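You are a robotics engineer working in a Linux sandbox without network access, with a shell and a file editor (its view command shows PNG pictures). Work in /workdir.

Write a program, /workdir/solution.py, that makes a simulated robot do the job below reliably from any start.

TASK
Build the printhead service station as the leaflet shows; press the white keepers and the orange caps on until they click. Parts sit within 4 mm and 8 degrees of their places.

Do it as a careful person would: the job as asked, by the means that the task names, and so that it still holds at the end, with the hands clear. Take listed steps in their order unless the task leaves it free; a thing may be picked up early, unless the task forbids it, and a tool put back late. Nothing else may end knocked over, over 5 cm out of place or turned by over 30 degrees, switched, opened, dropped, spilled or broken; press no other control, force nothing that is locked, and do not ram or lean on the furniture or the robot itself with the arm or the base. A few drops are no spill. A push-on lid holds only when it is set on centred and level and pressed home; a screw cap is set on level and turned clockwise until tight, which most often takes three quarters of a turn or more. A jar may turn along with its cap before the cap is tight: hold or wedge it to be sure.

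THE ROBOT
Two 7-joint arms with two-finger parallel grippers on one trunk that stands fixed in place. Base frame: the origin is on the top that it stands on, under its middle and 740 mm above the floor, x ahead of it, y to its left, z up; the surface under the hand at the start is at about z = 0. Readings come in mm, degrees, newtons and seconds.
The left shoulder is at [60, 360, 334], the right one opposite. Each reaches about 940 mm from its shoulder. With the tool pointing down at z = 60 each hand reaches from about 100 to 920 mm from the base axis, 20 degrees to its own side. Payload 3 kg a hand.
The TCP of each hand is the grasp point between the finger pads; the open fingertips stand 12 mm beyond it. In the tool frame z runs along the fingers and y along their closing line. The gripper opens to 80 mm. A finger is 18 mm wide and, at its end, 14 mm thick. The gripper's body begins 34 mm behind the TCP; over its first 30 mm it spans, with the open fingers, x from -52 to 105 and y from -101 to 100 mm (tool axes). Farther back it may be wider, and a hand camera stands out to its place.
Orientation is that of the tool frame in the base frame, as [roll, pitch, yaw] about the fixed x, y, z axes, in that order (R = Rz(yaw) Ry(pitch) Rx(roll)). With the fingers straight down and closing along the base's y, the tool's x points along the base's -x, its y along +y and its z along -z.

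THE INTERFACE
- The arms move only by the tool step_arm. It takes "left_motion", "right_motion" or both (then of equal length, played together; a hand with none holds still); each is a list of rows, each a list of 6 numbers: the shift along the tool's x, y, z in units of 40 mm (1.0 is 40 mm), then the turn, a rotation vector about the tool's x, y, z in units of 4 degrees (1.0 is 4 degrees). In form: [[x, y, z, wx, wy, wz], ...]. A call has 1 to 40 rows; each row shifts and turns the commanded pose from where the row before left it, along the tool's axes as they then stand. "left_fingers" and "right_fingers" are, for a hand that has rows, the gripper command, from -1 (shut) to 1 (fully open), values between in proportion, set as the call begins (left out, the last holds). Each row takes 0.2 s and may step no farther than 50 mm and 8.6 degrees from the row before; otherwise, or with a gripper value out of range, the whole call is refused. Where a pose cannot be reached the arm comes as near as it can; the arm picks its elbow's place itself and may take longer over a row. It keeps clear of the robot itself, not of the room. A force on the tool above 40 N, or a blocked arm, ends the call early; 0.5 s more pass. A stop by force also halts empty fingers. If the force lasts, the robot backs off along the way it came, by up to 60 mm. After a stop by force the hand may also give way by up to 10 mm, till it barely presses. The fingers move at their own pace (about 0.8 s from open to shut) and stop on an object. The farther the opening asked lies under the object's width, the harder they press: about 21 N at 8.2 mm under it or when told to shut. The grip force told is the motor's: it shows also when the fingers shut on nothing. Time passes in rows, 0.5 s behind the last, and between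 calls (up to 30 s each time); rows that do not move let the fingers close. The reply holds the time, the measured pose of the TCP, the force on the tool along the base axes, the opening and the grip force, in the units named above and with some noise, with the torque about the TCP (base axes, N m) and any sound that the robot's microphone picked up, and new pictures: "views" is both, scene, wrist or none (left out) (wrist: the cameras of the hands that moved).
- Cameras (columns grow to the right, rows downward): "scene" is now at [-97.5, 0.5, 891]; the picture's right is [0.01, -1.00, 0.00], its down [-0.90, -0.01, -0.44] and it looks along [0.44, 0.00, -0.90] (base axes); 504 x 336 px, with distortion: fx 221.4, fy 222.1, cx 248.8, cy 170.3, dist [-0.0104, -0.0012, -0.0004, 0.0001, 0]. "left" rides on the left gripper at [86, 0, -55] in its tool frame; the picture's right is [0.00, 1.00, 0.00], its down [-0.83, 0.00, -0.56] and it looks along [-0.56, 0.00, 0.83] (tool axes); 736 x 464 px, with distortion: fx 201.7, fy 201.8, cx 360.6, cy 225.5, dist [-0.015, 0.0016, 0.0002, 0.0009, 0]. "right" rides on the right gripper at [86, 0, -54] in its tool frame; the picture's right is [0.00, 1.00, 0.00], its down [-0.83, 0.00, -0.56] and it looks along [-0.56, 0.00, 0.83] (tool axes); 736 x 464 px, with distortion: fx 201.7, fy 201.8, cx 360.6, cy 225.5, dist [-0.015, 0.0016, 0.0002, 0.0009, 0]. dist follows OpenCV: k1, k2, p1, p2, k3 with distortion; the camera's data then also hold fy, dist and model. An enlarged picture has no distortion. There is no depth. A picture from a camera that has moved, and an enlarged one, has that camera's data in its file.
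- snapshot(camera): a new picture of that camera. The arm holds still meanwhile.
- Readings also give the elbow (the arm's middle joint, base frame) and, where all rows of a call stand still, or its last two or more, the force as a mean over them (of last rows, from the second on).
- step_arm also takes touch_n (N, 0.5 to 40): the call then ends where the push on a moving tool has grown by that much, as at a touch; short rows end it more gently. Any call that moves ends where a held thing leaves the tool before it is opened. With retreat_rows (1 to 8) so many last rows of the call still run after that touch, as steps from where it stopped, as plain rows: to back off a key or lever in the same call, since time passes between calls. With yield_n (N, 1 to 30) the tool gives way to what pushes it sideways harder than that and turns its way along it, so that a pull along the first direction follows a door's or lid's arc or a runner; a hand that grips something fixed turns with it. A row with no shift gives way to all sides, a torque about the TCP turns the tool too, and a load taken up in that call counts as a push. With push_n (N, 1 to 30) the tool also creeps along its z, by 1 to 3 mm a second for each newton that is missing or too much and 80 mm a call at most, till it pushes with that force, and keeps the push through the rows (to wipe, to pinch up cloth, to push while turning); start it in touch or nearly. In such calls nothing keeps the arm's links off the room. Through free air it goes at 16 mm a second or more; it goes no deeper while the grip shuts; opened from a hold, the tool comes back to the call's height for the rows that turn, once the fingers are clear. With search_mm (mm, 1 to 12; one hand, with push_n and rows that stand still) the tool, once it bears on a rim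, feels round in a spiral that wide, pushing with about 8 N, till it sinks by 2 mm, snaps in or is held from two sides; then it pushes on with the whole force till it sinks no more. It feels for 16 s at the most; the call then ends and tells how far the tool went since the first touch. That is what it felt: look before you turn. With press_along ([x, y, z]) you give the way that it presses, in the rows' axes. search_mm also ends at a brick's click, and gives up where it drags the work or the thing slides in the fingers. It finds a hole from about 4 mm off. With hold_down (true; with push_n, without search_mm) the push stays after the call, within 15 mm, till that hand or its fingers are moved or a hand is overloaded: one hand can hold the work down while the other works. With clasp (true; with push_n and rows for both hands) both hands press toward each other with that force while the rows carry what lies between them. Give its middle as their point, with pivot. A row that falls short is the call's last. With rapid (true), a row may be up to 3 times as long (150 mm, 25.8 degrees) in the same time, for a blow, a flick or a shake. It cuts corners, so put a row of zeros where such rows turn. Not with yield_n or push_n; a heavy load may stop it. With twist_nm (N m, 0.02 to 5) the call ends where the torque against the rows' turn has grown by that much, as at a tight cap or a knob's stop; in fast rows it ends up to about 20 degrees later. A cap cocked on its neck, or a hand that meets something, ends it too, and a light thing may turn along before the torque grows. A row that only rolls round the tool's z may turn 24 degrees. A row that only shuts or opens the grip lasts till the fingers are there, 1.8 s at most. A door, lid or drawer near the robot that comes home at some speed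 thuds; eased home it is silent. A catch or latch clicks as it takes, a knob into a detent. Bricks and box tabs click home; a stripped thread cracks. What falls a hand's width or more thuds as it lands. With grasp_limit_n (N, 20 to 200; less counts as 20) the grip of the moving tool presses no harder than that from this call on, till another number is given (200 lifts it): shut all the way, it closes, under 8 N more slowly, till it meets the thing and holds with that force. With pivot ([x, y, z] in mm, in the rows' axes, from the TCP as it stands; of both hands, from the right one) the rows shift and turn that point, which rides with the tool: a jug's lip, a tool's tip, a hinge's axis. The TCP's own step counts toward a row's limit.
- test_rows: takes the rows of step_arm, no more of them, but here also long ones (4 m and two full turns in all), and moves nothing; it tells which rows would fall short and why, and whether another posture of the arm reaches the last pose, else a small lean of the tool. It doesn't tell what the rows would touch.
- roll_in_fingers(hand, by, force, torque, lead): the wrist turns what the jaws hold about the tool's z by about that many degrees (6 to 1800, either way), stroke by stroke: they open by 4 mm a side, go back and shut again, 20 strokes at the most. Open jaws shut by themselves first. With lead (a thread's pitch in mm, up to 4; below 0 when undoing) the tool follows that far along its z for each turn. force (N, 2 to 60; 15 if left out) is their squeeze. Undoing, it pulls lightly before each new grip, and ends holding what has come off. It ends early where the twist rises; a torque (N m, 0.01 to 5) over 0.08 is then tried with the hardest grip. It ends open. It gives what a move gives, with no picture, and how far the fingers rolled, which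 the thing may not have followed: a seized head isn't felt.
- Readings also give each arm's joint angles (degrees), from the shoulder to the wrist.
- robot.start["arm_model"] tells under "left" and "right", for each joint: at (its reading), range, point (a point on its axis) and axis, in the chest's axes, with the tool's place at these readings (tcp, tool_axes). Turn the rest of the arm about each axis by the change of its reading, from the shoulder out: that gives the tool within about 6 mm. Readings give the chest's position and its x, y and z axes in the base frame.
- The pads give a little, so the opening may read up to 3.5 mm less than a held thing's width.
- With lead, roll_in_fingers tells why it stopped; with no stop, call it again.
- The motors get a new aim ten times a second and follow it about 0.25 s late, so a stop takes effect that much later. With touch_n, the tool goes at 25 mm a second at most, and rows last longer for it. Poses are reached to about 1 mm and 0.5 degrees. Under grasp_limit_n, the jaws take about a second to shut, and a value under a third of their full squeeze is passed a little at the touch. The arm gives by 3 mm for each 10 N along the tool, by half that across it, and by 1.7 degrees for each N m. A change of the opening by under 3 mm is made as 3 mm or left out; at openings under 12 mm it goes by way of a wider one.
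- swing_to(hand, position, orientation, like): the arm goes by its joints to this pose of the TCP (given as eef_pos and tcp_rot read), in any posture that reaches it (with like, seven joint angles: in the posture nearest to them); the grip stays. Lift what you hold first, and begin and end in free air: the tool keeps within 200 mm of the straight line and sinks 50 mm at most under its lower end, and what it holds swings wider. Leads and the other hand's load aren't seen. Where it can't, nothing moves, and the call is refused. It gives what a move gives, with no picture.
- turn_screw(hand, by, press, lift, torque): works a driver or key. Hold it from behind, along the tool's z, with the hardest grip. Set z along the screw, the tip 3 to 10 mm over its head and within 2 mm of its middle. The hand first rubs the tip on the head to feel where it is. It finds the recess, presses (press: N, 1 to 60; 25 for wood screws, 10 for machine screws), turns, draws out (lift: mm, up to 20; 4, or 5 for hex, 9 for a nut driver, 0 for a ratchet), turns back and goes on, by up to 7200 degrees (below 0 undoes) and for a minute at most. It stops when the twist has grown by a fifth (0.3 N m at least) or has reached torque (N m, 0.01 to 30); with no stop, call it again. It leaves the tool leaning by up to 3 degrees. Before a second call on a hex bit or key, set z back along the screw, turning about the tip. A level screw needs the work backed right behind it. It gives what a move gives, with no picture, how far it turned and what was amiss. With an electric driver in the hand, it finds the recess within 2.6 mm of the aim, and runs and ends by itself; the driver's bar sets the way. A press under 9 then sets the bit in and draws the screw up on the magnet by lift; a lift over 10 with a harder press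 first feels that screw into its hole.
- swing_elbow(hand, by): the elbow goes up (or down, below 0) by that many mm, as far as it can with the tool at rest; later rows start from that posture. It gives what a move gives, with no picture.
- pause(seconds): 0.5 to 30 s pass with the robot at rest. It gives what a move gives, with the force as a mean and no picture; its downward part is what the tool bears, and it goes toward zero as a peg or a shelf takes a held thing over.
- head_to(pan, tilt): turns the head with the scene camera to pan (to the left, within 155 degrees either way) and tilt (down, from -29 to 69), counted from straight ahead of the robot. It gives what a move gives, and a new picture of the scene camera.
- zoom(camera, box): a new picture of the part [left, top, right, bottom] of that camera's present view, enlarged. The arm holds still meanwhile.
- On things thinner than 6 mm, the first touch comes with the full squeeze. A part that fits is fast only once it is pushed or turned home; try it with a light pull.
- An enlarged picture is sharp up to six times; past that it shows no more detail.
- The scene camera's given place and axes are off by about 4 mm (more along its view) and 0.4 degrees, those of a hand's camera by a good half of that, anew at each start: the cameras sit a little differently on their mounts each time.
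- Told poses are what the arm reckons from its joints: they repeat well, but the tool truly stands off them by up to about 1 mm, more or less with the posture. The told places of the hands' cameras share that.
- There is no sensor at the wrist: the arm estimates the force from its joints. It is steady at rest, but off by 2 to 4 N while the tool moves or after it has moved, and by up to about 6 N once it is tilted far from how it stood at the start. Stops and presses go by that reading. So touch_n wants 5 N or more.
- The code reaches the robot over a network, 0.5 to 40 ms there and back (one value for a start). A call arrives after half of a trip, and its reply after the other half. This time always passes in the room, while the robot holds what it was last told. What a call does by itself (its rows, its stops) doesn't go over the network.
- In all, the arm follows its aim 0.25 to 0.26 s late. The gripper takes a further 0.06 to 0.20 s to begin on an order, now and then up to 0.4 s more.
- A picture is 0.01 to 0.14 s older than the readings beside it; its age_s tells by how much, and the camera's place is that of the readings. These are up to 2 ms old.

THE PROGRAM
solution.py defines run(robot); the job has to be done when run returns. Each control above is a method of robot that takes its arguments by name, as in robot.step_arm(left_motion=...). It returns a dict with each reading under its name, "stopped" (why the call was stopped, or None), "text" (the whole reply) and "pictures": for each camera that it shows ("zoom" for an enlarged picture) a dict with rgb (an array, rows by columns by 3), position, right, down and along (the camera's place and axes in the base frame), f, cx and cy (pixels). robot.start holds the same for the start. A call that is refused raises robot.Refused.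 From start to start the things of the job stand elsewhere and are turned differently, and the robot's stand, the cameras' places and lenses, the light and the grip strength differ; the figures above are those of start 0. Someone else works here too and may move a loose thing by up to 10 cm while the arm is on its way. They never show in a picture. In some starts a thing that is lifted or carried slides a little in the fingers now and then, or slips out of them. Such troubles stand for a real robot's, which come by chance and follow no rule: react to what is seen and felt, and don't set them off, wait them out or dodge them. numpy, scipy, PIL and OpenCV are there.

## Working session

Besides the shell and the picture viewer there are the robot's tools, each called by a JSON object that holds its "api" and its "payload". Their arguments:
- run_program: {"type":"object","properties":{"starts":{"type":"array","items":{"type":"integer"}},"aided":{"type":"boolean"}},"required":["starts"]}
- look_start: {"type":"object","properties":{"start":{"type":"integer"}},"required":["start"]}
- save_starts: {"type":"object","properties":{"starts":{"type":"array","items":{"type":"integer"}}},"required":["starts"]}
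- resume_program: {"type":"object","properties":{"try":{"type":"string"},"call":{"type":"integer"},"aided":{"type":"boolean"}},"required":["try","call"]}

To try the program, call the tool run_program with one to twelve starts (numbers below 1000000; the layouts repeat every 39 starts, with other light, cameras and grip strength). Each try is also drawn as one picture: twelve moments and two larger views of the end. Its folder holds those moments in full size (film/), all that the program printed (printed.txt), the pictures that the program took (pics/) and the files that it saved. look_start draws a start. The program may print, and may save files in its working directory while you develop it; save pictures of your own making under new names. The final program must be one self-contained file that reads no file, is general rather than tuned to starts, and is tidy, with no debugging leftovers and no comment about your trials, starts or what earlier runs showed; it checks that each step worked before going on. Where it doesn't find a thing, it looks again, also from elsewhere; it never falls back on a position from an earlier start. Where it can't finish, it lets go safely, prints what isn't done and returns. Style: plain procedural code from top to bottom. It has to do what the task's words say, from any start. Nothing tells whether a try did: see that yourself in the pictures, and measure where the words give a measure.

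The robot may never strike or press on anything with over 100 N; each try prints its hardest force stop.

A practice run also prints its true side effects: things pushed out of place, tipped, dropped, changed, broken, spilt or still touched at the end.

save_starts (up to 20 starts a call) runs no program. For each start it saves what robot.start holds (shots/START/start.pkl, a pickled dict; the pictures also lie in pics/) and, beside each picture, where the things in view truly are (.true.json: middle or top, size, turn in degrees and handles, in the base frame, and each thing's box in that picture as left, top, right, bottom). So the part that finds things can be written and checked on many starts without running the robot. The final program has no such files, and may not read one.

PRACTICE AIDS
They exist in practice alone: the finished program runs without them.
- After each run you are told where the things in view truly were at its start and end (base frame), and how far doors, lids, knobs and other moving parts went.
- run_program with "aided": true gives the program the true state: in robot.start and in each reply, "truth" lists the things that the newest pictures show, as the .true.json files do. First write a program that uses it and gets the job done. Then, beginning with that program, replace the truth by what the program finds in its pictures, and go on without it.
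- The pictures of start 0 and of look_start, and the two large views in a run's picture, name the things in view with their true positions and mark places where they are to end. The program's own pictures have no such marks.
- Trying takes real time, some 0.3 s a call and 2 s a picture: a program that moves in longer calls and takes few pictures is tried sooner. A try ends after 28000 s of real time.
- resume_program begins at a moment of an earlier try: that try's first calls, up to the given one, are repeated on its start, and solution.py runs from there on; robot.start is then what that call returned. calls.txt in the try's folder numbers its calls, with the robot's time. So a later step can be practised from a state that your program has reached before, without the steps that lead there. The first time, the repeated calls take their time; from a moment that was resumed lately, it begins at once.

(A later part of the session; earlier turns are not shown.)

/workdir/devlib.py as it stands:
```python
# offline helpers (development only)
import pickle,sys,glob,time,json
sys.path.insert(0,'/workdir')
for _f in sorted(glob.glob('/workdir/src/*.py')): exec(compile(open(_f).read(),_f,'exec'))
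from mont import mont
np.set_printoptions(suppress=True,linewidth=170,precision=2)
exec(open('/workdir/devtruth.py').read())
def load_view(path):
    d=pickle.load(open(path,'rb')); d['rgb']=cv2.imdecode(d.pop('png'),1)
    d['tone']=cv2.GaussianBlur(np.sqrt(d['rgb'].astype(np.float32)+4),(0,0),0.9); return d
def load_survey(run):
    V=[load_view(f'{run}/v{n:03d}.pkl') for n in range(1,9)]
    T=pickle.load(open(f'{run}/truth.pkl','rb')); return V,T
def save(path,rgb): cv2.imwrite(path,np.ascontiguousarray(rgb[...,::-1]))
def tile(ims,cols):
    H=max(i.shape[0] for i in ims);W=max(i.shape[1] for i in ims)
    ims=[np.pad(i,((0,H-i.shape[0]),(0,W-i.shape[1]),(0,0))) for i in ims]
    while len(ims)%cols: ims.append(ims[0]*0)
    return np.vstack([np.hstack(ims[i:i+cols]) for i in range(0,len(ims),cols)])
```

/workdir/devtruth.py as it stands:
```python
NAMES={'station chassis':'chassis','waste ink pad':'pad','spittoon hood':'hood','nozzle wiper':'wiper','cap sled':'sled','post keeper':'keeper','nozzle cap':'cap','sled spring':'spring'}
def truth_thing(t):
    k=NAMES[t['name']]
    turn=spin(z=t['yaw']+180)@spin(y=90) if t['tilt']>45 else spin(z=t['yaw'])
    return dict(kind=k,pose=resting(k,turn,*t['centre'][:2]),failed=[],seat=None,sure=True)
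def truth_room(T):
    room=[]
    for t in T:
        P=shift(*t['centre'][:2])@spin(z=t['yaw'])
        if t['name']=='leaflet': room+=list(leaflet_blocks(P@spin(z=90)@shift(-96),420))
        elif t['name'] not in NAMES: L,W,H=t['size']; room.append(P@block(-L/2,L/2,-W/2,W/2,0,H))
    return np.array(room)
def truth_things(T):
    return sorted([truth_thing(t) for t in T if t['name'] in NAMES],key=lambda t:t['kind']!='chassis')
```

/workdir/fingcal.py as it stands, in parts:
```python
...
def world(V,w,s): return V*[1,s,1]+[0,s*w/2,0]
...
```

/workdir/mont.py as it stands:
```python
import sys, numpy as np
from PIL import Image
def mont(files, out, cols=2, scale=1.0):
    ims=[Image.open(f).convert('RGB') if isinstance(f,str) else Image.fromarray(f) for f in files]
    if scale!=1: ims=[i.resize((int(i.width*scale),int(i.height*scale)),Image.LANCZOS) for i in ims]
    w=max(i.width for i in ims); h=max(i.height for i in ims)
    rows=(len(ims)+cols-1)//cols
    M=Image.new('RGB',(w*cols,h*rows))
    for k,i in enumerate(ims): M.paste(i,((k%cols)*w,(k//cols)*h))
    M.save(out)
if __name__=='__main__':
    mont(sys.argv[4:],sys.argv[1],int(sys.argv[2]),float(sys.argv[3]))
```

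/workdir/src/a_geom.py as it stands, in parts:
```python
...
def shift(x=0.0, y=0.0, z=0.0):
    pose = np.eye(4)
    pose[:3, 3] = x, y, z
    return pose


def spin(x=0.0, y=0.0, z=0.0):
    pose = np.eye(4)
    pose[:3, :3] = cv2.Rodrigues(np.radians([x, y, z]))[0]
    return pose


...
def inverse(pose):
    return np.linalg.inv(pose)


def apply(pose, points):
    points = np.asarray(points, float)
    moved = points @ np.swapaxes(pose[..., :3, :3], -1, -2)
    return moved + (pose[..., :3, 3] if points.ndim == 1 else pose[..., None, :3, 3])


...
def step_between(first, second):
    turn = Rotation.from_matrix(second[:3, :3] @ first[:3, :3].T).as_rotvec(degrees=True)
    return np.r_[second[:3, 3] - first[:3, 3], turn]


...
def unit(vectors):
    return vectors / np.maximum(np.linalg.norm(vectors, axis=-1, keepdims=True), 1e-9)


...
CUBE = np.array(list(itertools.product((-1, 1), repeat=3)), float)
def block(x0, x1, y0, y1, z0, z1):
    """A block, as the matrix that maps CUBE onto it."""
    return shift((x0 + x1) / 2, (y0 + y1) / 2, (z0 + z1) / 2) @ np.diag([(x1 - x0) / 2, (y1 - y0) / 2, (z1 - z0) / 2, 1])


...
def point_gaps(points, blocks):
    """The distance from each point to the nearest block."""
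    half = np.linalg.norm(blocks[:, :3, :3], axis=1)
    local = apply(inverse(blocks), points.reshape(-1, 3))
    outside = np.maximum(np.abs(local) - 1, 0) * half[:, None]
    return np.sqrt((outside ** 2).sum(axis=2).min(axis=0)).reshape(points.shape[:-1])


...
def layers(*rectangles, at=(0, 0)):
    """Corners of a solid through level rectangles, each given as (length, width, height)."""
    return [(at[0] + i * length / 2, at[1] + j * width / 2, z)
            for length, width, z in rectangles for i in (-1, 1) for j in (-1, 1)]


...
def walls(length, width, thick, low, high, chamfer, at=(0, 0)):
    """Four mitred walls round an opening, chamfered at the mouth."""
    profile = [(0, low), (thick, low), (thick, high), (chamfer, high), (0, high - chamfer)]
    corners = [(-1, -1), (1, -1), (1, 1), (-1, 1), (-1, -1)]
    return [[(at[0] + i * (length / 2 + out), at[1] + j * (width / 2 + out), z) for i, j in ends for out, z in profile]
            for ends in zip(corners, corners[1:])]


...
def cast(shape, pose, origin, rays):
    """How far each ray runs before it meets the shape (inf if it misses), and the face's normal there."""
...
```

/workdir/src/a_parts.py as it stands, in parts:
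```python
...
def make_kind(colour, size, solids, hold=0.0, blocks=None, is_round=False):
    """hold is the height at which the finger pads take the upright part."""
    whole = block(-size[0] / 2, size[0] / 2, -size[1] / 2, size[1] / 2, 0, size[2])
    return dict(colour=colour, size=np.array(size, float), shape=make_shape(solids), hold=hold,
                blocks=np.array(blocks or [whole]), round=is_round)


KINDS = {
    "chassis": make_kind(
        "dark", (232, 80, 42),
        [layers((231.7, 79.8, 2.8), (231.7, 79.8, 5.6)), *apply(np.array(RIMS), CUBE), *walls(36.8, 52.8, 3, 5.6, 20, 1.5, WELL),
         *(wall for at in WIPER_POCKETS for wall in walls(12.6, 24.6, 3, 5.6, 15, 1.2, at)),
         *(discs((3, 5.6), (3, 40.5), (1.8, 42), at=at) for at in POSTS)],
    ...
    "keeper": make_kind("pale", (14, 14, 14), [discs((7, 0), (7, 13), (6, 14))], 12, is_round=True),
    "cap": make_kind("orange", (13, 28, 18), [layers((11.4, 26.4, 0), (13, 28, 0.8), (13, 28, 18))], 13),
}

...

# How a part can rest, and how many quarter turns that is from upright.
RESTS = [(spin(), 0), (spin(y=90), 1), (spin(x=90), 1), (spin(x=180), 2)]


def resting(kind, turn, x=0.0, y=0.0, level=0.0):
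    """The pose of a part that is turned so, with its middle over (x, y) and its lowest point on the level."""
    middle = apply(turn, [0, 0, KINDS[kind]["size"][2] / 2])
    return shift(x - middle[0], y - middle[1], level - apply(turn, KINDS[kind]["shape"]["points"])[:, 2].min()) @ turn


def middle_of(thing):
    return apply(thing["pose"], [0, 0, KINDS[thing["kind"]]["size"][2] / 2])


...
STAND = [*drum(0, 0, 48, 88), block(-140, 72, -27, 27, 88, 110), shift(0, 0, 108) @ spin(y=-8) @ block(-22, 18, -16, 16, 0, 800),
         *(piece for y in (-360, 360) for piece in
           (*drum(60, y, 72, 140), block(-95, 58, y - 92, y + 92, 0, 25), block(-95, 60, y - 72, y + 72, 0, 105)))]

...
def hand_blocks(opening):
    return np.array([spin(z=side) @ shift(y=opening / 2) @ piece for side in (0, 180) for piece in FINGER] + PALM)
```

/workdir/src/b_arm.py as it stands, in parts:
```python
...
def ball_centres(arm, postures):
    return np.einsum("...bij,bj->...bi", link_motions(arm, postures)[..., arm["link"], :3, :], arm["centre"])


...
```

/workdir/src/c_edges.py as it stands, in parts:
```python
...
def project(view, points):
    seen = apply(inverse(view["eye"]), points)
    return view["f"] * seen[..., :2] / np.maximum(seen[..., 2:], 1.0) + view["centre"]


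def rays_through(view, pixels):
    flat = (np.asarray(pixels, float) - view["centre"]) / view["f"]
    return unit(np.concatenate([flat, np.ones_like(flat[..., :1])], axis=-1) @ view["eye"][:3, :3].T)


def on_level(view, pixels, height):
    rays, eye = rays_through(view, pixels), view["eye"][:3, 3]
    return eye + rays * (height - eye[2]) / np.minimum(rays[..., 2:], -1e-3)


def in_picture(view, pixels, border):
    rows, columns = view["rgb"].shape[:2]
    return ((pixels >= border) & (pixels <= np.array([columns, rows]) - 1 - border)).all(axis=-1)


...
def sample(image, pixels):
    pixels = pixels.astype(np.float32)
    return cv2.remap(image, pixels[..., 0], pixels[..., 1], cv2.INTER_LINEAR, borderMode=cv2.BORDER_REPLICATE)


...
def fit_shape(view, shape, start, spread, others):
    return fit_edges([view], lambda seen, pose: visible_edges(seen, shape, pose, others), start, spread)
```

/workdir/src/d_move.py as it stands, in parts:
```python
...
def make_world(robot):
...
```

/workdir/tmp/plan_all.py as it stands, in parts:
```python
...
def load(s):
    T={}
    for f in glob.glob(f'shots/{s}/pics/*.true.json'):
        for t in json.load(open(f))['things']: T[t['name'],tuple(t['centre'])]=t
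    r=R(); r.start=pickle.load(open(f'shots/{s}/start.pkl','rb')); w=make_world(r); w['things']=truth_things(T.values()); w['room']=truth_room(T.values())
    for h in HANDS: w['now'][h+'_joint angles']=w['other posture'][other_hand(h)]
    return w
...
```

View /workdir/tmp/m.png

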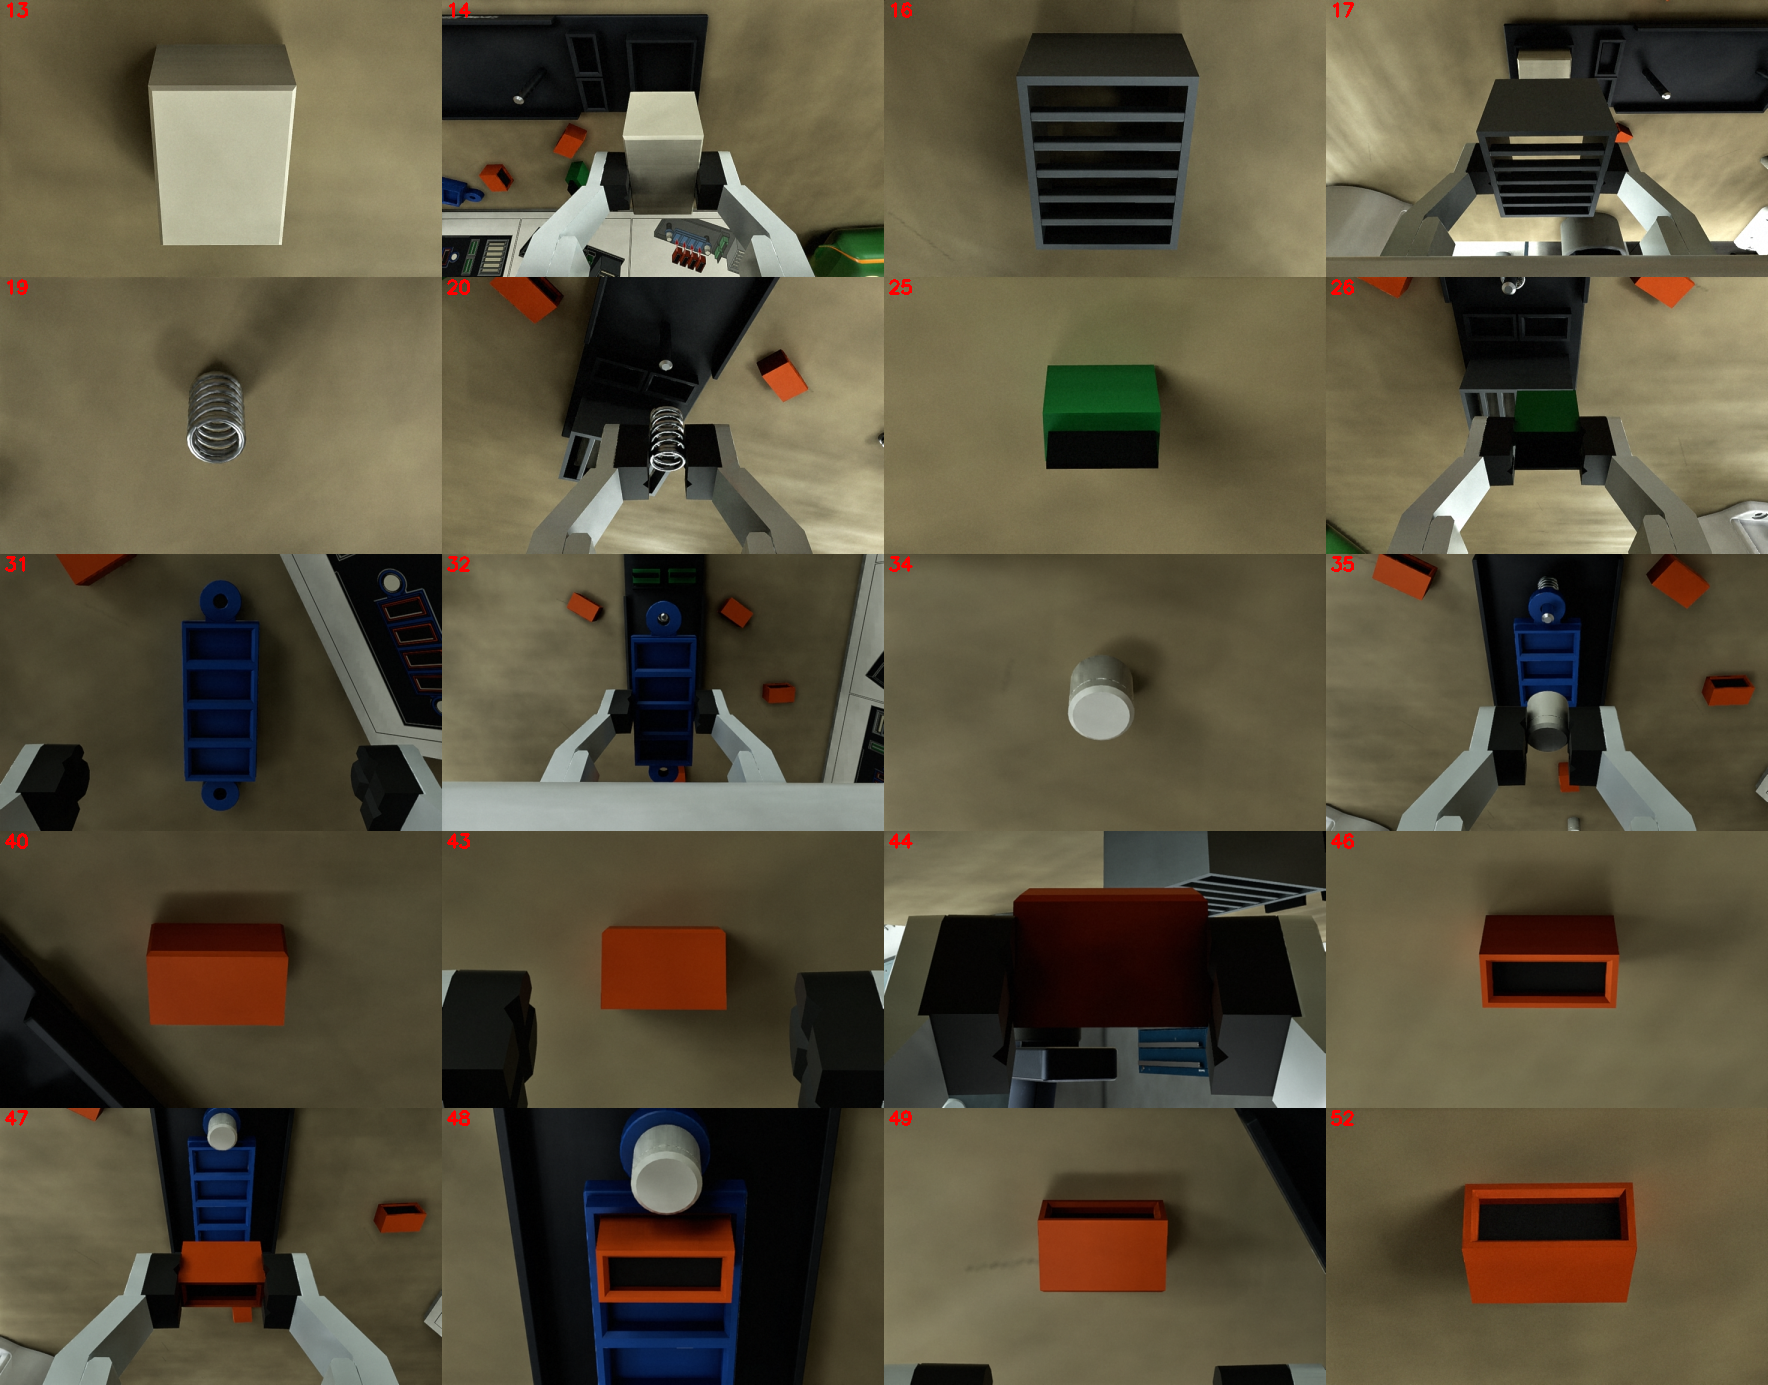

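```bash
cd /workdir; cat > tmp/t1.py <<'EOF'
exec(open('/workdir/devlib.py').read())
run='runs/011_start13'
for n in (1,3,4,5,7,8,13,16,19,25,31,34,40,43,46,49,52):
    v=load_view(f'{run}/v{n:03d}.pkl')
    lg=np.log(cv2.GaussianBlur(v['rgb'].astype(np.float32),(0,0),1.0)+10)@np.float32([[1,-.5,1/3],[-1,-.5,1/3],[0,1,1/3]])
    x=lg.reshape(-1,3); x=x[(np.abs(x[:,0]-0.08)<0.12)&(np.abs(x[:,1]+0.33)<0.18)]
    print(n,v['hand'],np.median(x,0),np.percentile(x[:,1],[2,98]),len(x)*100//lg[...,0].size)
ims=[]
for n in (46,52,49):
    v=load_view(f'{run}/v{n:03d}.pkl')
    t=min((t for t in v['things'] if t['kind']=='cap'),key=lambda t:np.linalg.norm(project(v,middle_of(t))-[368,232]))
    pose,sh=fit_shape(v,KINDS['cap']['shape'],t['pose'],[3,3,.1,.03,.03,5],[])
    im=cv2.resize(v['rgb'],None,fx=2,fy=2,interpolation=cv2.INTER_CUBIC); im=(255*(im/255)**0.6).astype(np.uint8)
    for L,W,z,c in ((13,28,18,(0,255,0)),(10,25,18,(0,255,255)),(9,24,15,(255,255,0))):
        p=project(v,apply(pose,[(-L/2,-W/2,z),(L/2,-W/2,z),(L/2,W/2,z),(-L/2,W/2,z)]))*2+0.5
        cv2.polylines(im,[(p*16).astype(np.int32)],True,c,1,cv2.LINE_AA,4)
    c=(project(v,apply(pose,[0,0,14]))*2).astype(int); ims.append(im[c[1]-200:c[1]+200,c[0]-320:c[0]+320])
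save('tmp/m.png',tile(ims,3))
EOF
python3 tmp/t1.py
```

```text
1 left [ 0.05 -0.3   4.63] [-0.37 -0.17] 67
3 left [ 0.05 -0.3   4.7 ] [-0.36 -0.17] 80
4 left [ 0.06 -0.33  4.55] [-0.38 -0.27] 81
5 right [ 0.07 -0.29  4.88] [-0.38 -0.19] 83
7 right [ 0.07 -0.31  4.92] [-0.4  -0.19] 82
8 right [ 0.09 -0.35  4.66] [-0.4  -0.28] 83
13 right [ 0.07 -0.34  4.72] [-0.45 -0.15] 89
16 right [ 0.07 -0.33  4.6 ] [-0.41 -0.19] 81
19 right [ 0.07 -0.31  4.71] [-0.36 -0.28] 97
25 right [ 0.08 -0.36  4.69] [-0.44 -0.34] 90
31 left [ 0.07 -0.36  4.13] [-0.47 -0.25] 57
34 left [ 0.07 -0.33  4.51] [-0.38 -0.28] 96
40 left [ 0.08 -0.35  4.27] [-0.47 -0.32] 71
43 left [ 0.08 -0.36  4.36] [-0.46 -0.3 ] 71
46 left [ 0.07 -0.34  4.6 ] [-0.42 -0.31] 88
49 left [ 0.06 -0.31  4.61] [-0.42 -0.26] 80
52 right [ 0.1  -0.39  4.52] [-0.46 -0.36] 81
```

View /workdir/tmp/m.png

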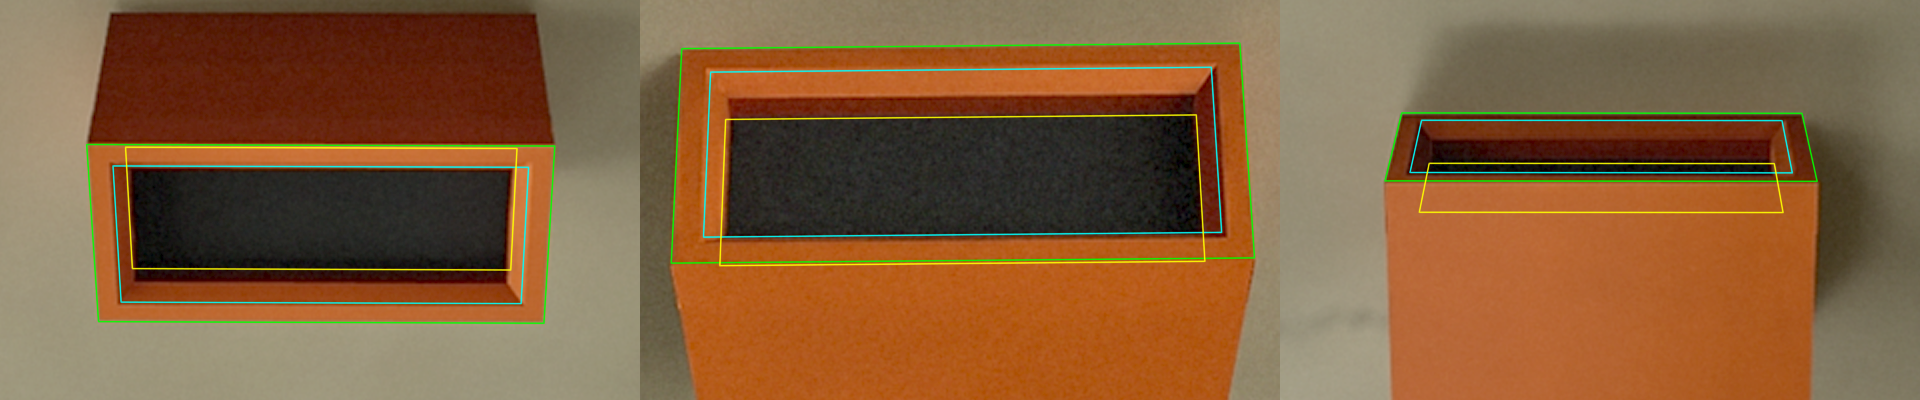

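```bash
cd /workdir; python3 - <<'EOF'
s=open('src/a_parts.py').read()
s=s.replace('''    "cap": make_kind("orange", (13, 28, 18), [layers((11.4, 26.4, 0), (13, 28, 0.8), (13, 28, 18))], 13),''',
'''    "cap": make_kind(
        "orange", (13, 28, 18), [layers((11.4, 26.4, 0), (13, 28, 0.8), (13, 28, 15)), *walls(8.2, 23.2, 2.4, 15, 18, 1)], 13),''')
s=s.replace('''# How a part can rest, and how many quarter turns that is from upright.
RESTS = [(spin(), 0), (spin(y=90), 1), (spin(x=90), 1), (spin(x=180), 2)]
''','''# How a part can rest, give or take half a turn about the upright.
RESTS = [spin(), spin(x=180), spin(y=90), spin(y=-90), spin(x=90), spin(x=-90)]
''')
open('src/a_parts.py','w').write(s)
EOF
cat > src/e_find.py <<'EOF'


# ---------------------------------------------------------------- telling things from the bench by colour

TINTS = np.float32([[1, -0.5, 1 / 3], [-1, -0.5, 1 / 3], [0, 1, 1 / 3]])
BENCH = [(x, y, 0) for x in (130, 440) for y in (-430, 560)]
PATCH = 96


def outline(view, solids, grow=0.0):
    """The pixels that the convex solids cover, grown by so many pixels."""
    mask = np.zeros(view["rgb"].shape[:2], np.uint8)
    for corners in solids:
        hull = cv2.convexHull(np.rint(8 * np.clip(project(view, corners), -4000, 4000)).astype(np.int32))
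        cv2.fillConvexPoly(mask, hull, 1, shift=3)
    return widened(mask, grow)


def disc(radius):
    return cv2.getStructuringElement(cv2.MORPH_ELLIPSE, (2 * round(radius) + 1,) * 2)


def widened(mask, radius):
    return cv2.dilate(mask.astype(np.uint8), disc(radius)) > 0


def robot_outline(world, view):
    solids = [*apply(np.array(STAND), CUBE), *apply(view["tool"] @ hand_blocks(view["opening"])[:7], CUBE)]
    directions = unit(np.array([way for way in itertools.product((-1, 0, 1), repeat=3) if any(way)], float))
    for hand, arm in world["arms"].items():
        centres = ball_centres(arm, view["postures"][hand])
        ahead = apply(inverse(view["eye"]), centres)[:, 2] > arm["radius"] + 60
        solids += [centre + (radius + 8) * directions for centre, radius in zip(centres[ahead], arm["radius"][ahead])]
    return outline(view, solids, 3)


def sort_colours(world, view):
    """Adds to the view which pixels show the bench and which show each of the things' colours."""
    tints = np.log(cv2.GaussianBlur(view["rgb"].astype(np.float32), (0, 0), 1.0) + 10) @ TINTS
    seen, known = ~robot_outline(world, view), world["bench tint"]
    if view["hand"] not in known:
        known[view["hand"]] = np.median(tints[seen & outline(view, [BENCH])], axis=0)
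    alike = seen & (np.linalg.norm((tints - known[view["hand"]])[..., :2], axis=2) < 0.12)
    redness, blueness, brightness = np.moveaxis(tints - (np.median(tints[alike], axis=0) if alike.mean() > 0.03 else known[view["hand"]]), 2, 0)
    colours = dict(orange=redness > 0.28, blue=blueness > 0.7, green=(redness < -0.3) & (blueness < 0.45))
    coloured = colours["orange"] | colours["blue"] | colours["green"]
    neutral = (blueness > 0.11) & ~coloured
    colours["grey"] = neutral & ~widened(coloured, 2)
    colours["pale"] = colours["grey"] & (brightness > -0.1)
    colours["any"] = coloured | neutral
    view.update(seen=seen, colours=colours, neutral=neutral, brightness=brightness, redness=redness)


def blobs_in(mask, closing):
    """The separate patches of a mask, with small gaps closed and holes filled."""
    closed = cv2.morphologyEx(mask.astype(np.uint8), cv2.MORPH_CLOSE, disc(closing))
    for contour in cv2.findContours(closed, cv2.RETR_EXTERNAL, cv2.CHAIN_APPROX_SIMPLE)[0]:
        if cv2.contourArea(contour) > 15:
            yield cv2.drawContours(np.zeros_like(closed), [contour], 0, 1, cv2.FILLED) > 0


# ---------------------------------------------------------------- matching outlines


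def station_of(world):
    return [thing for thing in world["things"] if thing["seat"] is not None]


def place_station(world, pose):
    for thing in station_of(world):
        thing["pose"] = pose @ thing["seat"]


def join_station(world):
    """Makes the kind of thing that the chassis and the parts in it are together."""
    pieces = [(KINDS[thing["kind"]], thing["seat"]) for thing in station_of(world)] or [(KINDS["chassis"], shift())]
    KINDS["station"] = make_kind("any", KINDS["chassis"]["size"], [apply(seat, solid) for kind, seat in pieces for solid in kind["shape"]["solids"]],
                                 blocks=[seat @ piece for kind, seat in pieces for piece in kind["blocks"]])


def hull_of(kind, pose):
    return apply(pose, KINDS[kind]["shape"]["solids"][0])[None] if KINDS[kind]["round"] else apply(pose @ KINDS[kind]["blocks"], CUBE)


def match_outlines(view, blob, against, kind, level):
    """For each way that the kind can rest: how well its outline covers the blob and spares what speaks against it, and the pose."""
    centre, size = np.argwhere(blob).mean(axis=0)[::-1], KINDS[kind]["size"]
    spot = on_level(view, centre, level + size.min() / 2)
    scale = PATCH / 2.2 * apply(inverse(view["eye"]), spot)[2] / view["f"] / np.linalg.norm(size)
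    weights = cv2.GaussianBlur(blob - 1.0 * (against & ~blob), (0, 0), max(0.3 / scale, 0.3)).astype(np.float32)
    weights = cv2.warpAffine(weights, np.c_[scale * np.eye(2), PATCH / 2 - scale * centre], (PATCH, PATCH))
    patch = dict(rgb=weights, eye=view["eye"], f=view["f"] * scale, centre=(view["centre"] - centre) * scale + PATCH / 2)
    matches = []
    for rest in [spin(), spin(z=180)] if kind == "station" else RESTS[:4 if KINDS[kind]["round"] else 6]:
        best = -1, None
        for heading in [0] if KINDS[kind]["round"] and abs(rest[2, 2]) > 0.9 else np.arange(0, 180, 7.5):
            pose = resting(kind, spin(z=heading) @ rest, *spot[:2], level)
            shown = outline(patch, hull_of(kind, pose)).astype(np.float32)
            left, top, width, height = cv2.boundingRect(shown.astype(np.uint8))
            _, gain, _, corner = cv2.minMaxLoc(cv2.matchTemplate(weights, shown[top:top + height, left:left + width], cv2.TM_CCORR))
            score = gain / max(blob.sum() * scale ** 2, 0.6 * shown.sum())
            if score > best[0]:
                middle = middle_of(dict(kind=kind, pose=pose))
                best = score, shift(*on_level(patch, project(patch, middle) + corner - [left, top], middle[2]) - middle) @ pose
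        matches.append(best)
    return matches


def sightings(world, view, kind):
    """Blobs in the view that may be things of the kind, each with its matches."""
    colour, size, station = KINDS[kind]["colour"], np.sort(KINDS[kind]["size"]), station_of(world)
    mask, found = view["colours"][colour] & view["seen"], []
    for thing in station * (kind != "station"):
        if KINDS[thing["kind"]]["colour"] == colour or colour == "grey":
            mask = mask & ~outline(view, hull_of(thing["kind"], thing["pose"]), 2.5 * view["f"] / view["eye"][2, 3])
    against = view["seen"] & ~(view["colours"]["any"] if colour == "any" else view["colours"][colour] | view["neutral"])
    for blob in blobs_in(mask, 1.2 * view["f"] / view["eye"][2, 3]):
        centre = np.argwhere(blob).mean(axis=0)[::-1]
        spot, ray = on_level(view, centre, 8), rays_through(view, centre)
        area = blob.sum() * (np.linalg.norm(spot - view["eye"][:3, 3]) / view["f"]) ** 2 * (ray @ view["eye"][:3, 2]) ** 3
        if not 0.3 * size[0] * size[1] < area < 2.2 * size[1] * size[2] or point_gaps(spot, world["room"]) < 5:
            continue
        level, rim = 0.0, widened(blob, 7) & ~widened(blob, 3) & view["seen"]
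        if station and kind != "station":
            depth = cast(KINDS["station"]["shape"], station[0]["pose"], view["eye"][:3, 3], ray[None])[0][0]
            level = view["eye"][2, 3] + depth * ray[2] if np.isfinite(depth) else 0.0
        brightness = np.percentile(view["brightness"][blob], 70)
        if level == 0 and (rim & view["colours"]["any"]).sum() >= 0.5 * rim.sum() or colour in ("pale", "grey") and (colour == "pale") != (brightness > 0.3):
            continue
        matches = sorted(match_outlines(view, blob, against, kind, level), key=lambda match: -match[0])
        if matches[0][0] > 0.4:
            found.append(dict(kind=kind, view=view, matches=matches, score=matches[0][0], pose=matches[0][1], brightness=brightness, level=level))
    return found
EOF
cat > tmp/det1.py <<'EOF'
exec(open('/workdir/devlib.py').read())
class R: pass
def world_for(run):
    s=int(run.split('start')[1]); r=R(); r.start=pickle.load(open(f'shots/{s%39 if s%39<26 else 0}/start.pkl','rb'))
    w=make_world(r); w['bench tint']={}; return w
for run in sorted(glob.glob('runs/012_*')):
    V,T=load_survey(run); truth=truth_things(T); w=world_for(run); w['room']=truth_room(T); M=pickle.load(open(run+'/mount.pkl','rb'))
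    t0=time.time(); join_station(w)
    for v in V: v['postures']=v['posture']; v['eye']=v['tool']@M[v['hand']]; sort_colours(w,v)
    out=[]
    for kind in ['station','pad','hood','spring','wiper','sled','keeper','cap']:
        S=[s for v in V for s in sightings(w,v,kind)]
        tt=[t for t in truth if t['kind']==(kind if kind!='station' else 'chassis')]
        if kind=='station': w['things']=[dict(tt[0],seat=shift())]
        used=set(); o=kind+':'
        for t in tt:
            m=[s for s in S if np.linalg.norm((middle_of(s)-middle_of(t))[:2])<15]; used|={id(s) for s in m}
            if m: b=max(m,key=lambda s:s['score']); o+=' %dx%.2f/%.0fmm%s'%(len(m),b['score'],np.linalg.norm((middle_of(b)-middle_of(t))[:2]),'(%.1f)'%b['brightness'] if kind in('spring','keeper') else '')
            else: o+=' MISS'
        for s in S:
            if id(s) not in used: o+=' FP%.2f@%d,%d'%(s['score'],*middle_of(s)[:2])
        out.append(o)
    print(run[9:],'%.0fs'%(time.time()-t0),' | '.join(out))
EOF
python3 tmp/det1.py
```

```text
start0 15s station: 6x0.89/2mm FP0.59@209,-735 FP0.74@367,-733 | pad: 3x0.94/0mm | hood: 3x0.88/2mm | spring: 6x0.90/0mm(-0.3) 4x0.86/1mm(-0.2) FP0.73@133,416 FP0.42@123,146 | wiper: 4x0.76/1mm 3x0.80/1mm | sled: 4x0.90/1mm | keeper: 3x0.92/0mm(0.6) 3x0.93/1mm(0.5) FP0.86@68,444 FP0.85@68,275 FP0.81@66,-443 FP0.77@68,-275 | cap: 6x0.94/1mm 3x0.92/0mm 2x0.93/0mm 3x0.93/1mm
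start1 10s station: 6x0.90/5mm FP0.74@417,781 | pad: 2x0.95/1mm | hood: 4x0.93/1mm | spring: 3x0.84/0mm(0.0) 6x0.89/2mm(0.2) FP0.43@529,-489 FP0.41@404,272 | wiper: 6x0.81/0mm 4x0.76/1mm | sled: 3x0.95/2mm | keeper: 3x0.91/2mm(0.7) 2x0.92/1mm(0.5) FP0.87@68,443 FP0.64@430,194 FP0.85@67,275 FP0.75@66,-442 FP0.80@67,-274 FP0.49@-32,-262 | cap: 6x0.93/1mm 3x0.96/2mm 3x0.91/1mm 2x0.93/1mm
start10 12s station: 6x0.94/5mm FP0.58@195,686 | pad: 4x0.94/1mm FP0.66@-15,-253 | hood: 3x0.94/1mm | spring: 3x0.85/1mm(0.1) 2x0.86/2mm(0.0) | wiper: 6x0.84/1mm 2x0.85/2mm | sled: 3x0.95/1mm | keeper: 2x0.91/2mm(0.8) 2x0.92/2mm(0.6) FP0.76@66,443 FP0.79@67,276 FP0.86@66,-443 FP0.83@68,-275 FP0.62@-10,-147 FP0.59@-44,-157 FP0.48@375,61 | cap: 4x0.89/2mm 3x0.90/2mm 2x0.92/2mm 6x0.92/3mm
start16 10s station: 6x0.94/2mm FP0.57@194,692 | pad: 3x0.93/1mm | hood: 4x0.95/2mm | spring: 4x0.89/1mm(-0.2) 3x0.89/2mm(0.0) | wiper: 3x0.84/3mm 3x0.75/1mm | sled: 6x0.95/1mm | keeper: 4x0.90/3mm(0.8) 2x0.92/1mm(0.6) FP0.87@67,444 FP0.80@67,275 FP0.82@66,-442 FP0.63@177,-512 FP0.77@69,-275 FP0.59@-33,-67 | cap: 2x0.92/0mm 3x0.93/2mm 4x0.93/1mm 3x0.92/0mm
start18 12s station: 6x0.93/1mm FP0.76@199,734 FP0.63@360,729 FP0.45@3,-267 | pad: 2x0.92/4mm | hood: 4x0.93/2mm | spring: 3x0.86/3mm(0.1) 3x0.85/1mm(0.1) | wiper: 2x0.84/3mm 3x0.85/4mm | sled: 2x0.92/1mm FP0.58@346,-197 | keeper: 3x0.92/3mm(0.6) 6x0.87/1mm(0.8) FP0.84@68,442 FP0.80@68,274 FP0.67@-14,-89 FP0.86@66,-443 FP0.79@68,-275 | cap: 2x0.92/2mm 3x0.94/2mm 4x0.92/1mm 2x0.90/3mm
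start21 10s station: 6x0.90/5mm FP0.62@192,695 FP0.52@128,-655 | pad: 2x0.92/3mm FP0.75@203,434 | hood: 2x0.93/2mm FP0.62@130,442 | spring: 6x0.87/0mm(-0.0) 3x0.86/1mm(0.1) | wiper: 6x0.82/2mm 4x0.83/2mm | sled: 6x0.95/2mm | keeper: 4x0.90/3mm(0.8) 4x0.89/1mm(0.7) FP0.83@68,445 FP0.86@67,276 FP0.53@392,172 FP0.71@65,-442 FP0.43@64,-272 FP0.71@70,-274 FP0.60@392,174 | cap: 4x0.90/0mm 6x0.92/0mm 2x0.91/1mm 4x0.89/3mm
start23 11s station: 4x0.89/4mm FP0.69@199,-732 FP0.68@392,-733 | pad: 5x0.94/1mm | hood: 2x0.92/1mm | spring: 3x0.85/2mm(0.1) 6x0.91/2mm(-0.1) FP0.90@68,276 | wiper: 3x0.74/1mm MISS | sled: 3x0.95/2mm | keeper: 2x0.89/2mm(0.6) 6x0.92/2mm(0.4) FP0.82@68,444 FP0.82@67,277 FP0.41@448,229 FP0.59@133,449 FP0.52@125,403 FP0.75@65,-443 FP0.75@69,-275 | cap: 2x0.92/1mm 4x0.92/2mm 4x0.94/1mm 4x0.94/1mm
start25 15s station: 6x0.92/4mm FP0.73@195,735 FP0.61@388,737 FP0.85@-12,-195 | pad: 3x0.93/3mm FP0.74@-23,-91 FP0.61@153,-508 | hood: 4x0.96/0mm | spring: 3x0.84/2mm(-0.0) 3x0.87/2mm(0.0) | wiper: 2x0.71/3mm 6x0.73/2mm | sled: 3x0.97/6mm | keeper: 3x0.91/3mm(0.6) 3x0.88/2mm(0.6) FP0.61@65,442 FP0.52@463,123 FP0.82@66,277 FP0.51@64,-441 FP0.47@62,-270 FP0.71@-47,-147 FP0.64@132,-432 | cap: 3x0.93/3mm 4x0.91/2mm 3x0.93/3mm 6x0.92/2mm
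start3 20s station: 6x0.92/7mm FP0.60@192,690 FP0.47@120,-645 | pad: 3x0.96/2mm FP0.88@-15,-249 | hood: 5x0.94/0mm | spring: 3x0.86/4mm(0.1) 6x0.88/2mm(0.2) FP0.40@66,273 | wiper: 2x0.75/0mm 3x0.81/0mm | sled: 5x0.97/3mm | keeper: 4x0.88/2mm(0.5) 6x0.87/2mm(0.6) FP0.86@68,444 FP0.84@68,275 FP0.79@66,-443 FP0.45@-14,-468 FP0.75@68,-275 FP0.67@-14,-145 FP0.41@-46,-155 FP0.61@-37,-199 | cap: 6x0.93/2mm 6x0.94/2mm 4x0.93/1mm 3x0.91/1mm
start4 19s station: 6x0.98/5mm FP0.76@202,737 FP0.62@388,739 FP0.55@4,-261 | pad: 3x0.93/2mm | hood: 4x0.95/2mm | spring: 4x0.85/1mm(-0.2) 3x0.86/1mm(0.1) | wiper: 4x0.77/1mm 2x0.80/1mm | sled: 6x0.96/1mm | keeper: 3x0.91/0mm(0.5) 6x0.91/1mm(0.7) FP0.93@68,443 FP0.84@67,276 FP0.79@-12,-92 FP0.86@66,-443 FP0.58@-33,-205 FP0.86@67,-274 | cap: 2x0.93/1mm 3x0.92/1mm 6x0.93/1mm 2x0.93/1mm
start7 18s station: 6x0.96/10mm FP0.47@437,534 FP0.50@29,-575 FP0.74@141,-597 FP0.42@-58,-203 | pad: 4x0.86/1mm FP0.53@488,-755 | hood: 3x0.94/0mm FP0.67@133,434 | spring: 3x0.87/5mm(0.0) 6x0.90/3mm(-0.1) FP0.57@176,88 FP0.45@309,-743 FP0.67@451,-75 | wiper: 6x0.85/5mm 3x0.89/13mm FP0.55@306,502 | sled: 3x0.93/0mm | keeper: 2x0.91/1mm(0.5) 3x0.91/1mm(0.6) FP0.93@68,444 FP0.85@182,172 FP0.84@67,275 FP0.49@-20,-155 FP0.59@-31,-235 FP0.41@235,-553 FP0.79@68,-275 FP0.74@-35,-113 FP0.53@146,-421 | cap: 4x0.92/2mm 5x0.93/2mm 6x0.94/2mm 2x0.92/2mm
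start9 10s station: 6x0.89/9mm FP0.68@194,-689 FP0.56@372,-697 | pad: 3x0.94/2mm | hood: 2x0.90/2mm | spring: 4x0.87/2mm(-0.1) 3x0.84/2mm(0.2) FP0.47@123,93 | wiper: 4x0.79/5mm 4x0.84/2mm | sled: 2x0.92/1mm FP0.62@410,75 | keeper: 3x0.91/2mm(0.6) 2x0.90/1mm(0.7) FP0.84@66,443 FP0.73@103,-135 FP0.85@67,275 FP0.57@64,-441 FP0.74@68,-275 | cap: 4x0.92/2mm 2x0.92/1mm 6x0.93/2mm 4x0.91/2mm
```

```bash
cd /workdir; python3 - <<'EOF'
s=open('src/a_parts.py').read()
s=s.replace("block(-95, 58, y - 92, y + 92, 0, 25)","block(-95, 76, y - 94, y + 94, 0, 22)")
open('src/a_parts.py','w').write(s)
EOF
cat >> devlib.py <<'EOF'
class _R: pass
def world_for(run):
    s=int(run.split('start')[1]); r=_R(); r.start=pickle.load(open(f'shots/{s%39 if s%39<26 else 0}/start.pkl','rb'))
    w=make_world(r); w['bench tint']={}; return w
def survey_of(run):
    V,T=load_survey(run); w=world_for(run); M=pickle.load(open(run+'/mount.pkl','rb')); w['mount']=M
    for v in V: v['postures']=v['posture']; v['eye']=v['tool']@M[v['hand']]; sort_colours(w,v)
    return w,V,T
EOF
cat > tmp/marks.py <<'EOF'
exec(open('/workdir/devlib.py').read())
D=[];E=[]
for run in sorted(glob.glob('runs/012_*')):
    w,V,T=survey_of(run); errs={'left':[],'right':[]}
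    for t in truth_things(T):
        if t['kind']!='cap': continue
        for v in V:
            if not in_picture(v,project(v,middle_of(t)),25): continue
            pose,sh=fit_shape(v,KINDS['cap']['shape'],t['pose'],[3,3,.1,.03,.03,5],[]); errs[v['hand']].append(step_between(t['pose'],pose)[[0,1,5]])
            for z,sg in((18,1),(0,-1)):
                c=sg*pose[:3,2]@unit(v['eye'][:3,3]-apply(pose,[0,0,z]))
                if c>0.1:
                    px=project(v,apply(pose,[(x,y,z) for x in(-3,-1.5,0,1.5,3) for y in(-6,0,6)]))[None]
                    D.append((sg,c,sample(v['redness'],px).min(),sample(v['brightness'],px).min()))
    print(run,*[(h,np.mean(e,0),np.abs(e).max(0)) for h,e in errs.items() if e])
D=np.array(D)
for lo,hi in((.1,.2),(.2,.3),(.3,.4),(.4,.5),(.5,1)):
    for sg in(1,-1):
        x=D[(D[:,0]==sg)&(D[:,1]>lo)&(D[:,1]<=hi)]; print(lo,sg,len(x),np.percentile(x[:,2],[0,10,50,90,100]),np.percentile(x[:,3],[0,10,50,90,100]))
EOF
python3 tmp/marks.py
```

```text
runs/012_start0 ('left', array([ 0.44, -0.39, -0.51]), array([0.76, 0.66, 1.21])) ('right', array([-0.14, -0.23,  0.18]), array([0.82, 1.12, 0.69]))
runs/012_start1 ('left', array([-0.55, -0.72, -0.63]), array([0.65, 1.16, 1.09])) ('right', array([-0.05,  0.7 , -0.16]), array([0.59, 1.26, 1.58]))
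runs/012_start10 ('left', array([-1.48, -1.22,  0.31]), array([1.99, 1.7 , 0.74])) ('right', array([0.56, 0.52, 0.29]), array([1.31, 0.95, 1.39]))
runs/012_start16 ('left', array([-0.75, -0.85, -0.55]), array([0.82, 1.14, 1.43])) ('right', array([-0.56, -0.08,  0.26]), array([1.3 , 0.82, 1.36]))
runs/012_start18 ('left', array([-0.33, -2.87,  0.4 ]), array([0.62, 3.02, 0.85])) ('right', array([ 1.43, -0.01,  0.01]), array([2.29, 0.7 , 0.97]))
runs/012_start21 ('left', array([ 0.73,  0.46, -0.5 ]), array([1.04, 0.71, 0.8 ])) ('right', array([0.3 , 0.69, 0.12]), array([0.82, 1.18, 1.76]))
runs/012_start23 ('left', array([-0.74,  0.54, -0.5 ]), array([0.85, 0.56, 0.66])) ('right', array([-0.1 ,  0.78, -0.01]), array([1.11, 1.35, 0.8 ]))
runs/012_start25 ('left', array([-1.69, -1.82, -0.06]), array([2.25, 2.34, 1.06])) ('right', array([-0.99,  2.14,  0.14]), array([2.14, 2.74, 1.14]))
runs/012_start3 ('left', array([ 0.47, -0.31, -0.27]), array([0.87, 0.81, 1.02])) ('right', array([-0.72,  0.48,  0.27]), array([1.18, 1.01, 0.96]))
runs/012_start4 ('left', array([0.73, 0.02, 0.3 ]), array([0.73, 0.02, 0.3 ])) ('right', array([ 0.06, -0.34,  0.06]), array([0.64, 0.78, 1.01]))
runs/012_start7 ('left', array([-0.77, -0.45, -0.21]), array([0.82, 0.68, 0.39])) ('right', array([-1.32,  1.23,  0.05]), array([2.16, 2.16, 0.6 ]))
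runs/012_start9 ('left', array([-1.03, -0.37,  0.31]), array([1.03, 0.37, 0.31])) ('right', array([-0.99,  0.53,  0.03]), array([1.32, 1.  , 1.26]))
0.1 1 17 [0.31 0.4  0.54 0.66 0.73] [-1.23 -1.2  -1.05 -0.59 -0.47]
0.1 -1 19 [0.31 0.38 0.59 0.78 0.86] [-1.8  -1.58 -1.15 -0.52 -0.47]
0.2 1 17 [0.34 0.48 0.54 0.61 0.63] [-1.97 -1.86 -1.36 -1.   -0.66]
0.2 -1 12 [0.33 0.34 0.47 0.76 0.82] [-1.76 -1.75 -1.24 -0.75 -0.68]
0.3 1 10 [0.37 0.42 0.61 0.68 0.71] [-2.04 -1.94 -1.68 -1.4  -1.27]
0.3 -1 12 [0.45 0.47 0.57 0.64 0.81] [-1.92 -1.9  -1.43 -0.93 -0.87]
0.4 1 10 [0.15 0.2  0.57 0.63 0.77] [-2.26 -2.16 -1.64 -1.32 -1.27]
0.4 -1 6 [0.46 0.47 0.71 1.03 1.09] [-1.82 -1.75 -1.49 -1.05 -0.98]Traceback (most recent call last):
  File "/workdir/tmp/marks.py", line 19, in <module>
    x=D[(D[:,0]==sg)&(D[:,1]>lo)&(D[:,1]<=hi)]; print(lo,sg,len(x),np.percentile(x[:,2],[0,10,50,90,100]),np.percentile(x[:,3],[0,10,50,90,100]))
                                                                   ~~~~~~~~~~~~~^^^^^^^^^^^^^^^^^^^^^^^^^
    return _quantile_unchecked(
        a, q, axis, out, overwrite_input, method, keepdims, weights)
    return _ureduce(a,
                    func=_quantile_ureduce_func,
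    ...<5 lines>...
                    overwrite_input=overwrite_input,
                    method=method)
    r = func(a, **kwargs)
    result = _quantile(arr,
                       quantiles=q,
    ...<2 lines>...
                       out=out,
                       weights=wgt)
    slices_having_nans = np.isnan(arr[-1, ...])
                                  ~~~^^^^^^^^^
IndexError: index -1 is out of bounds for axis 0 with size 0
```

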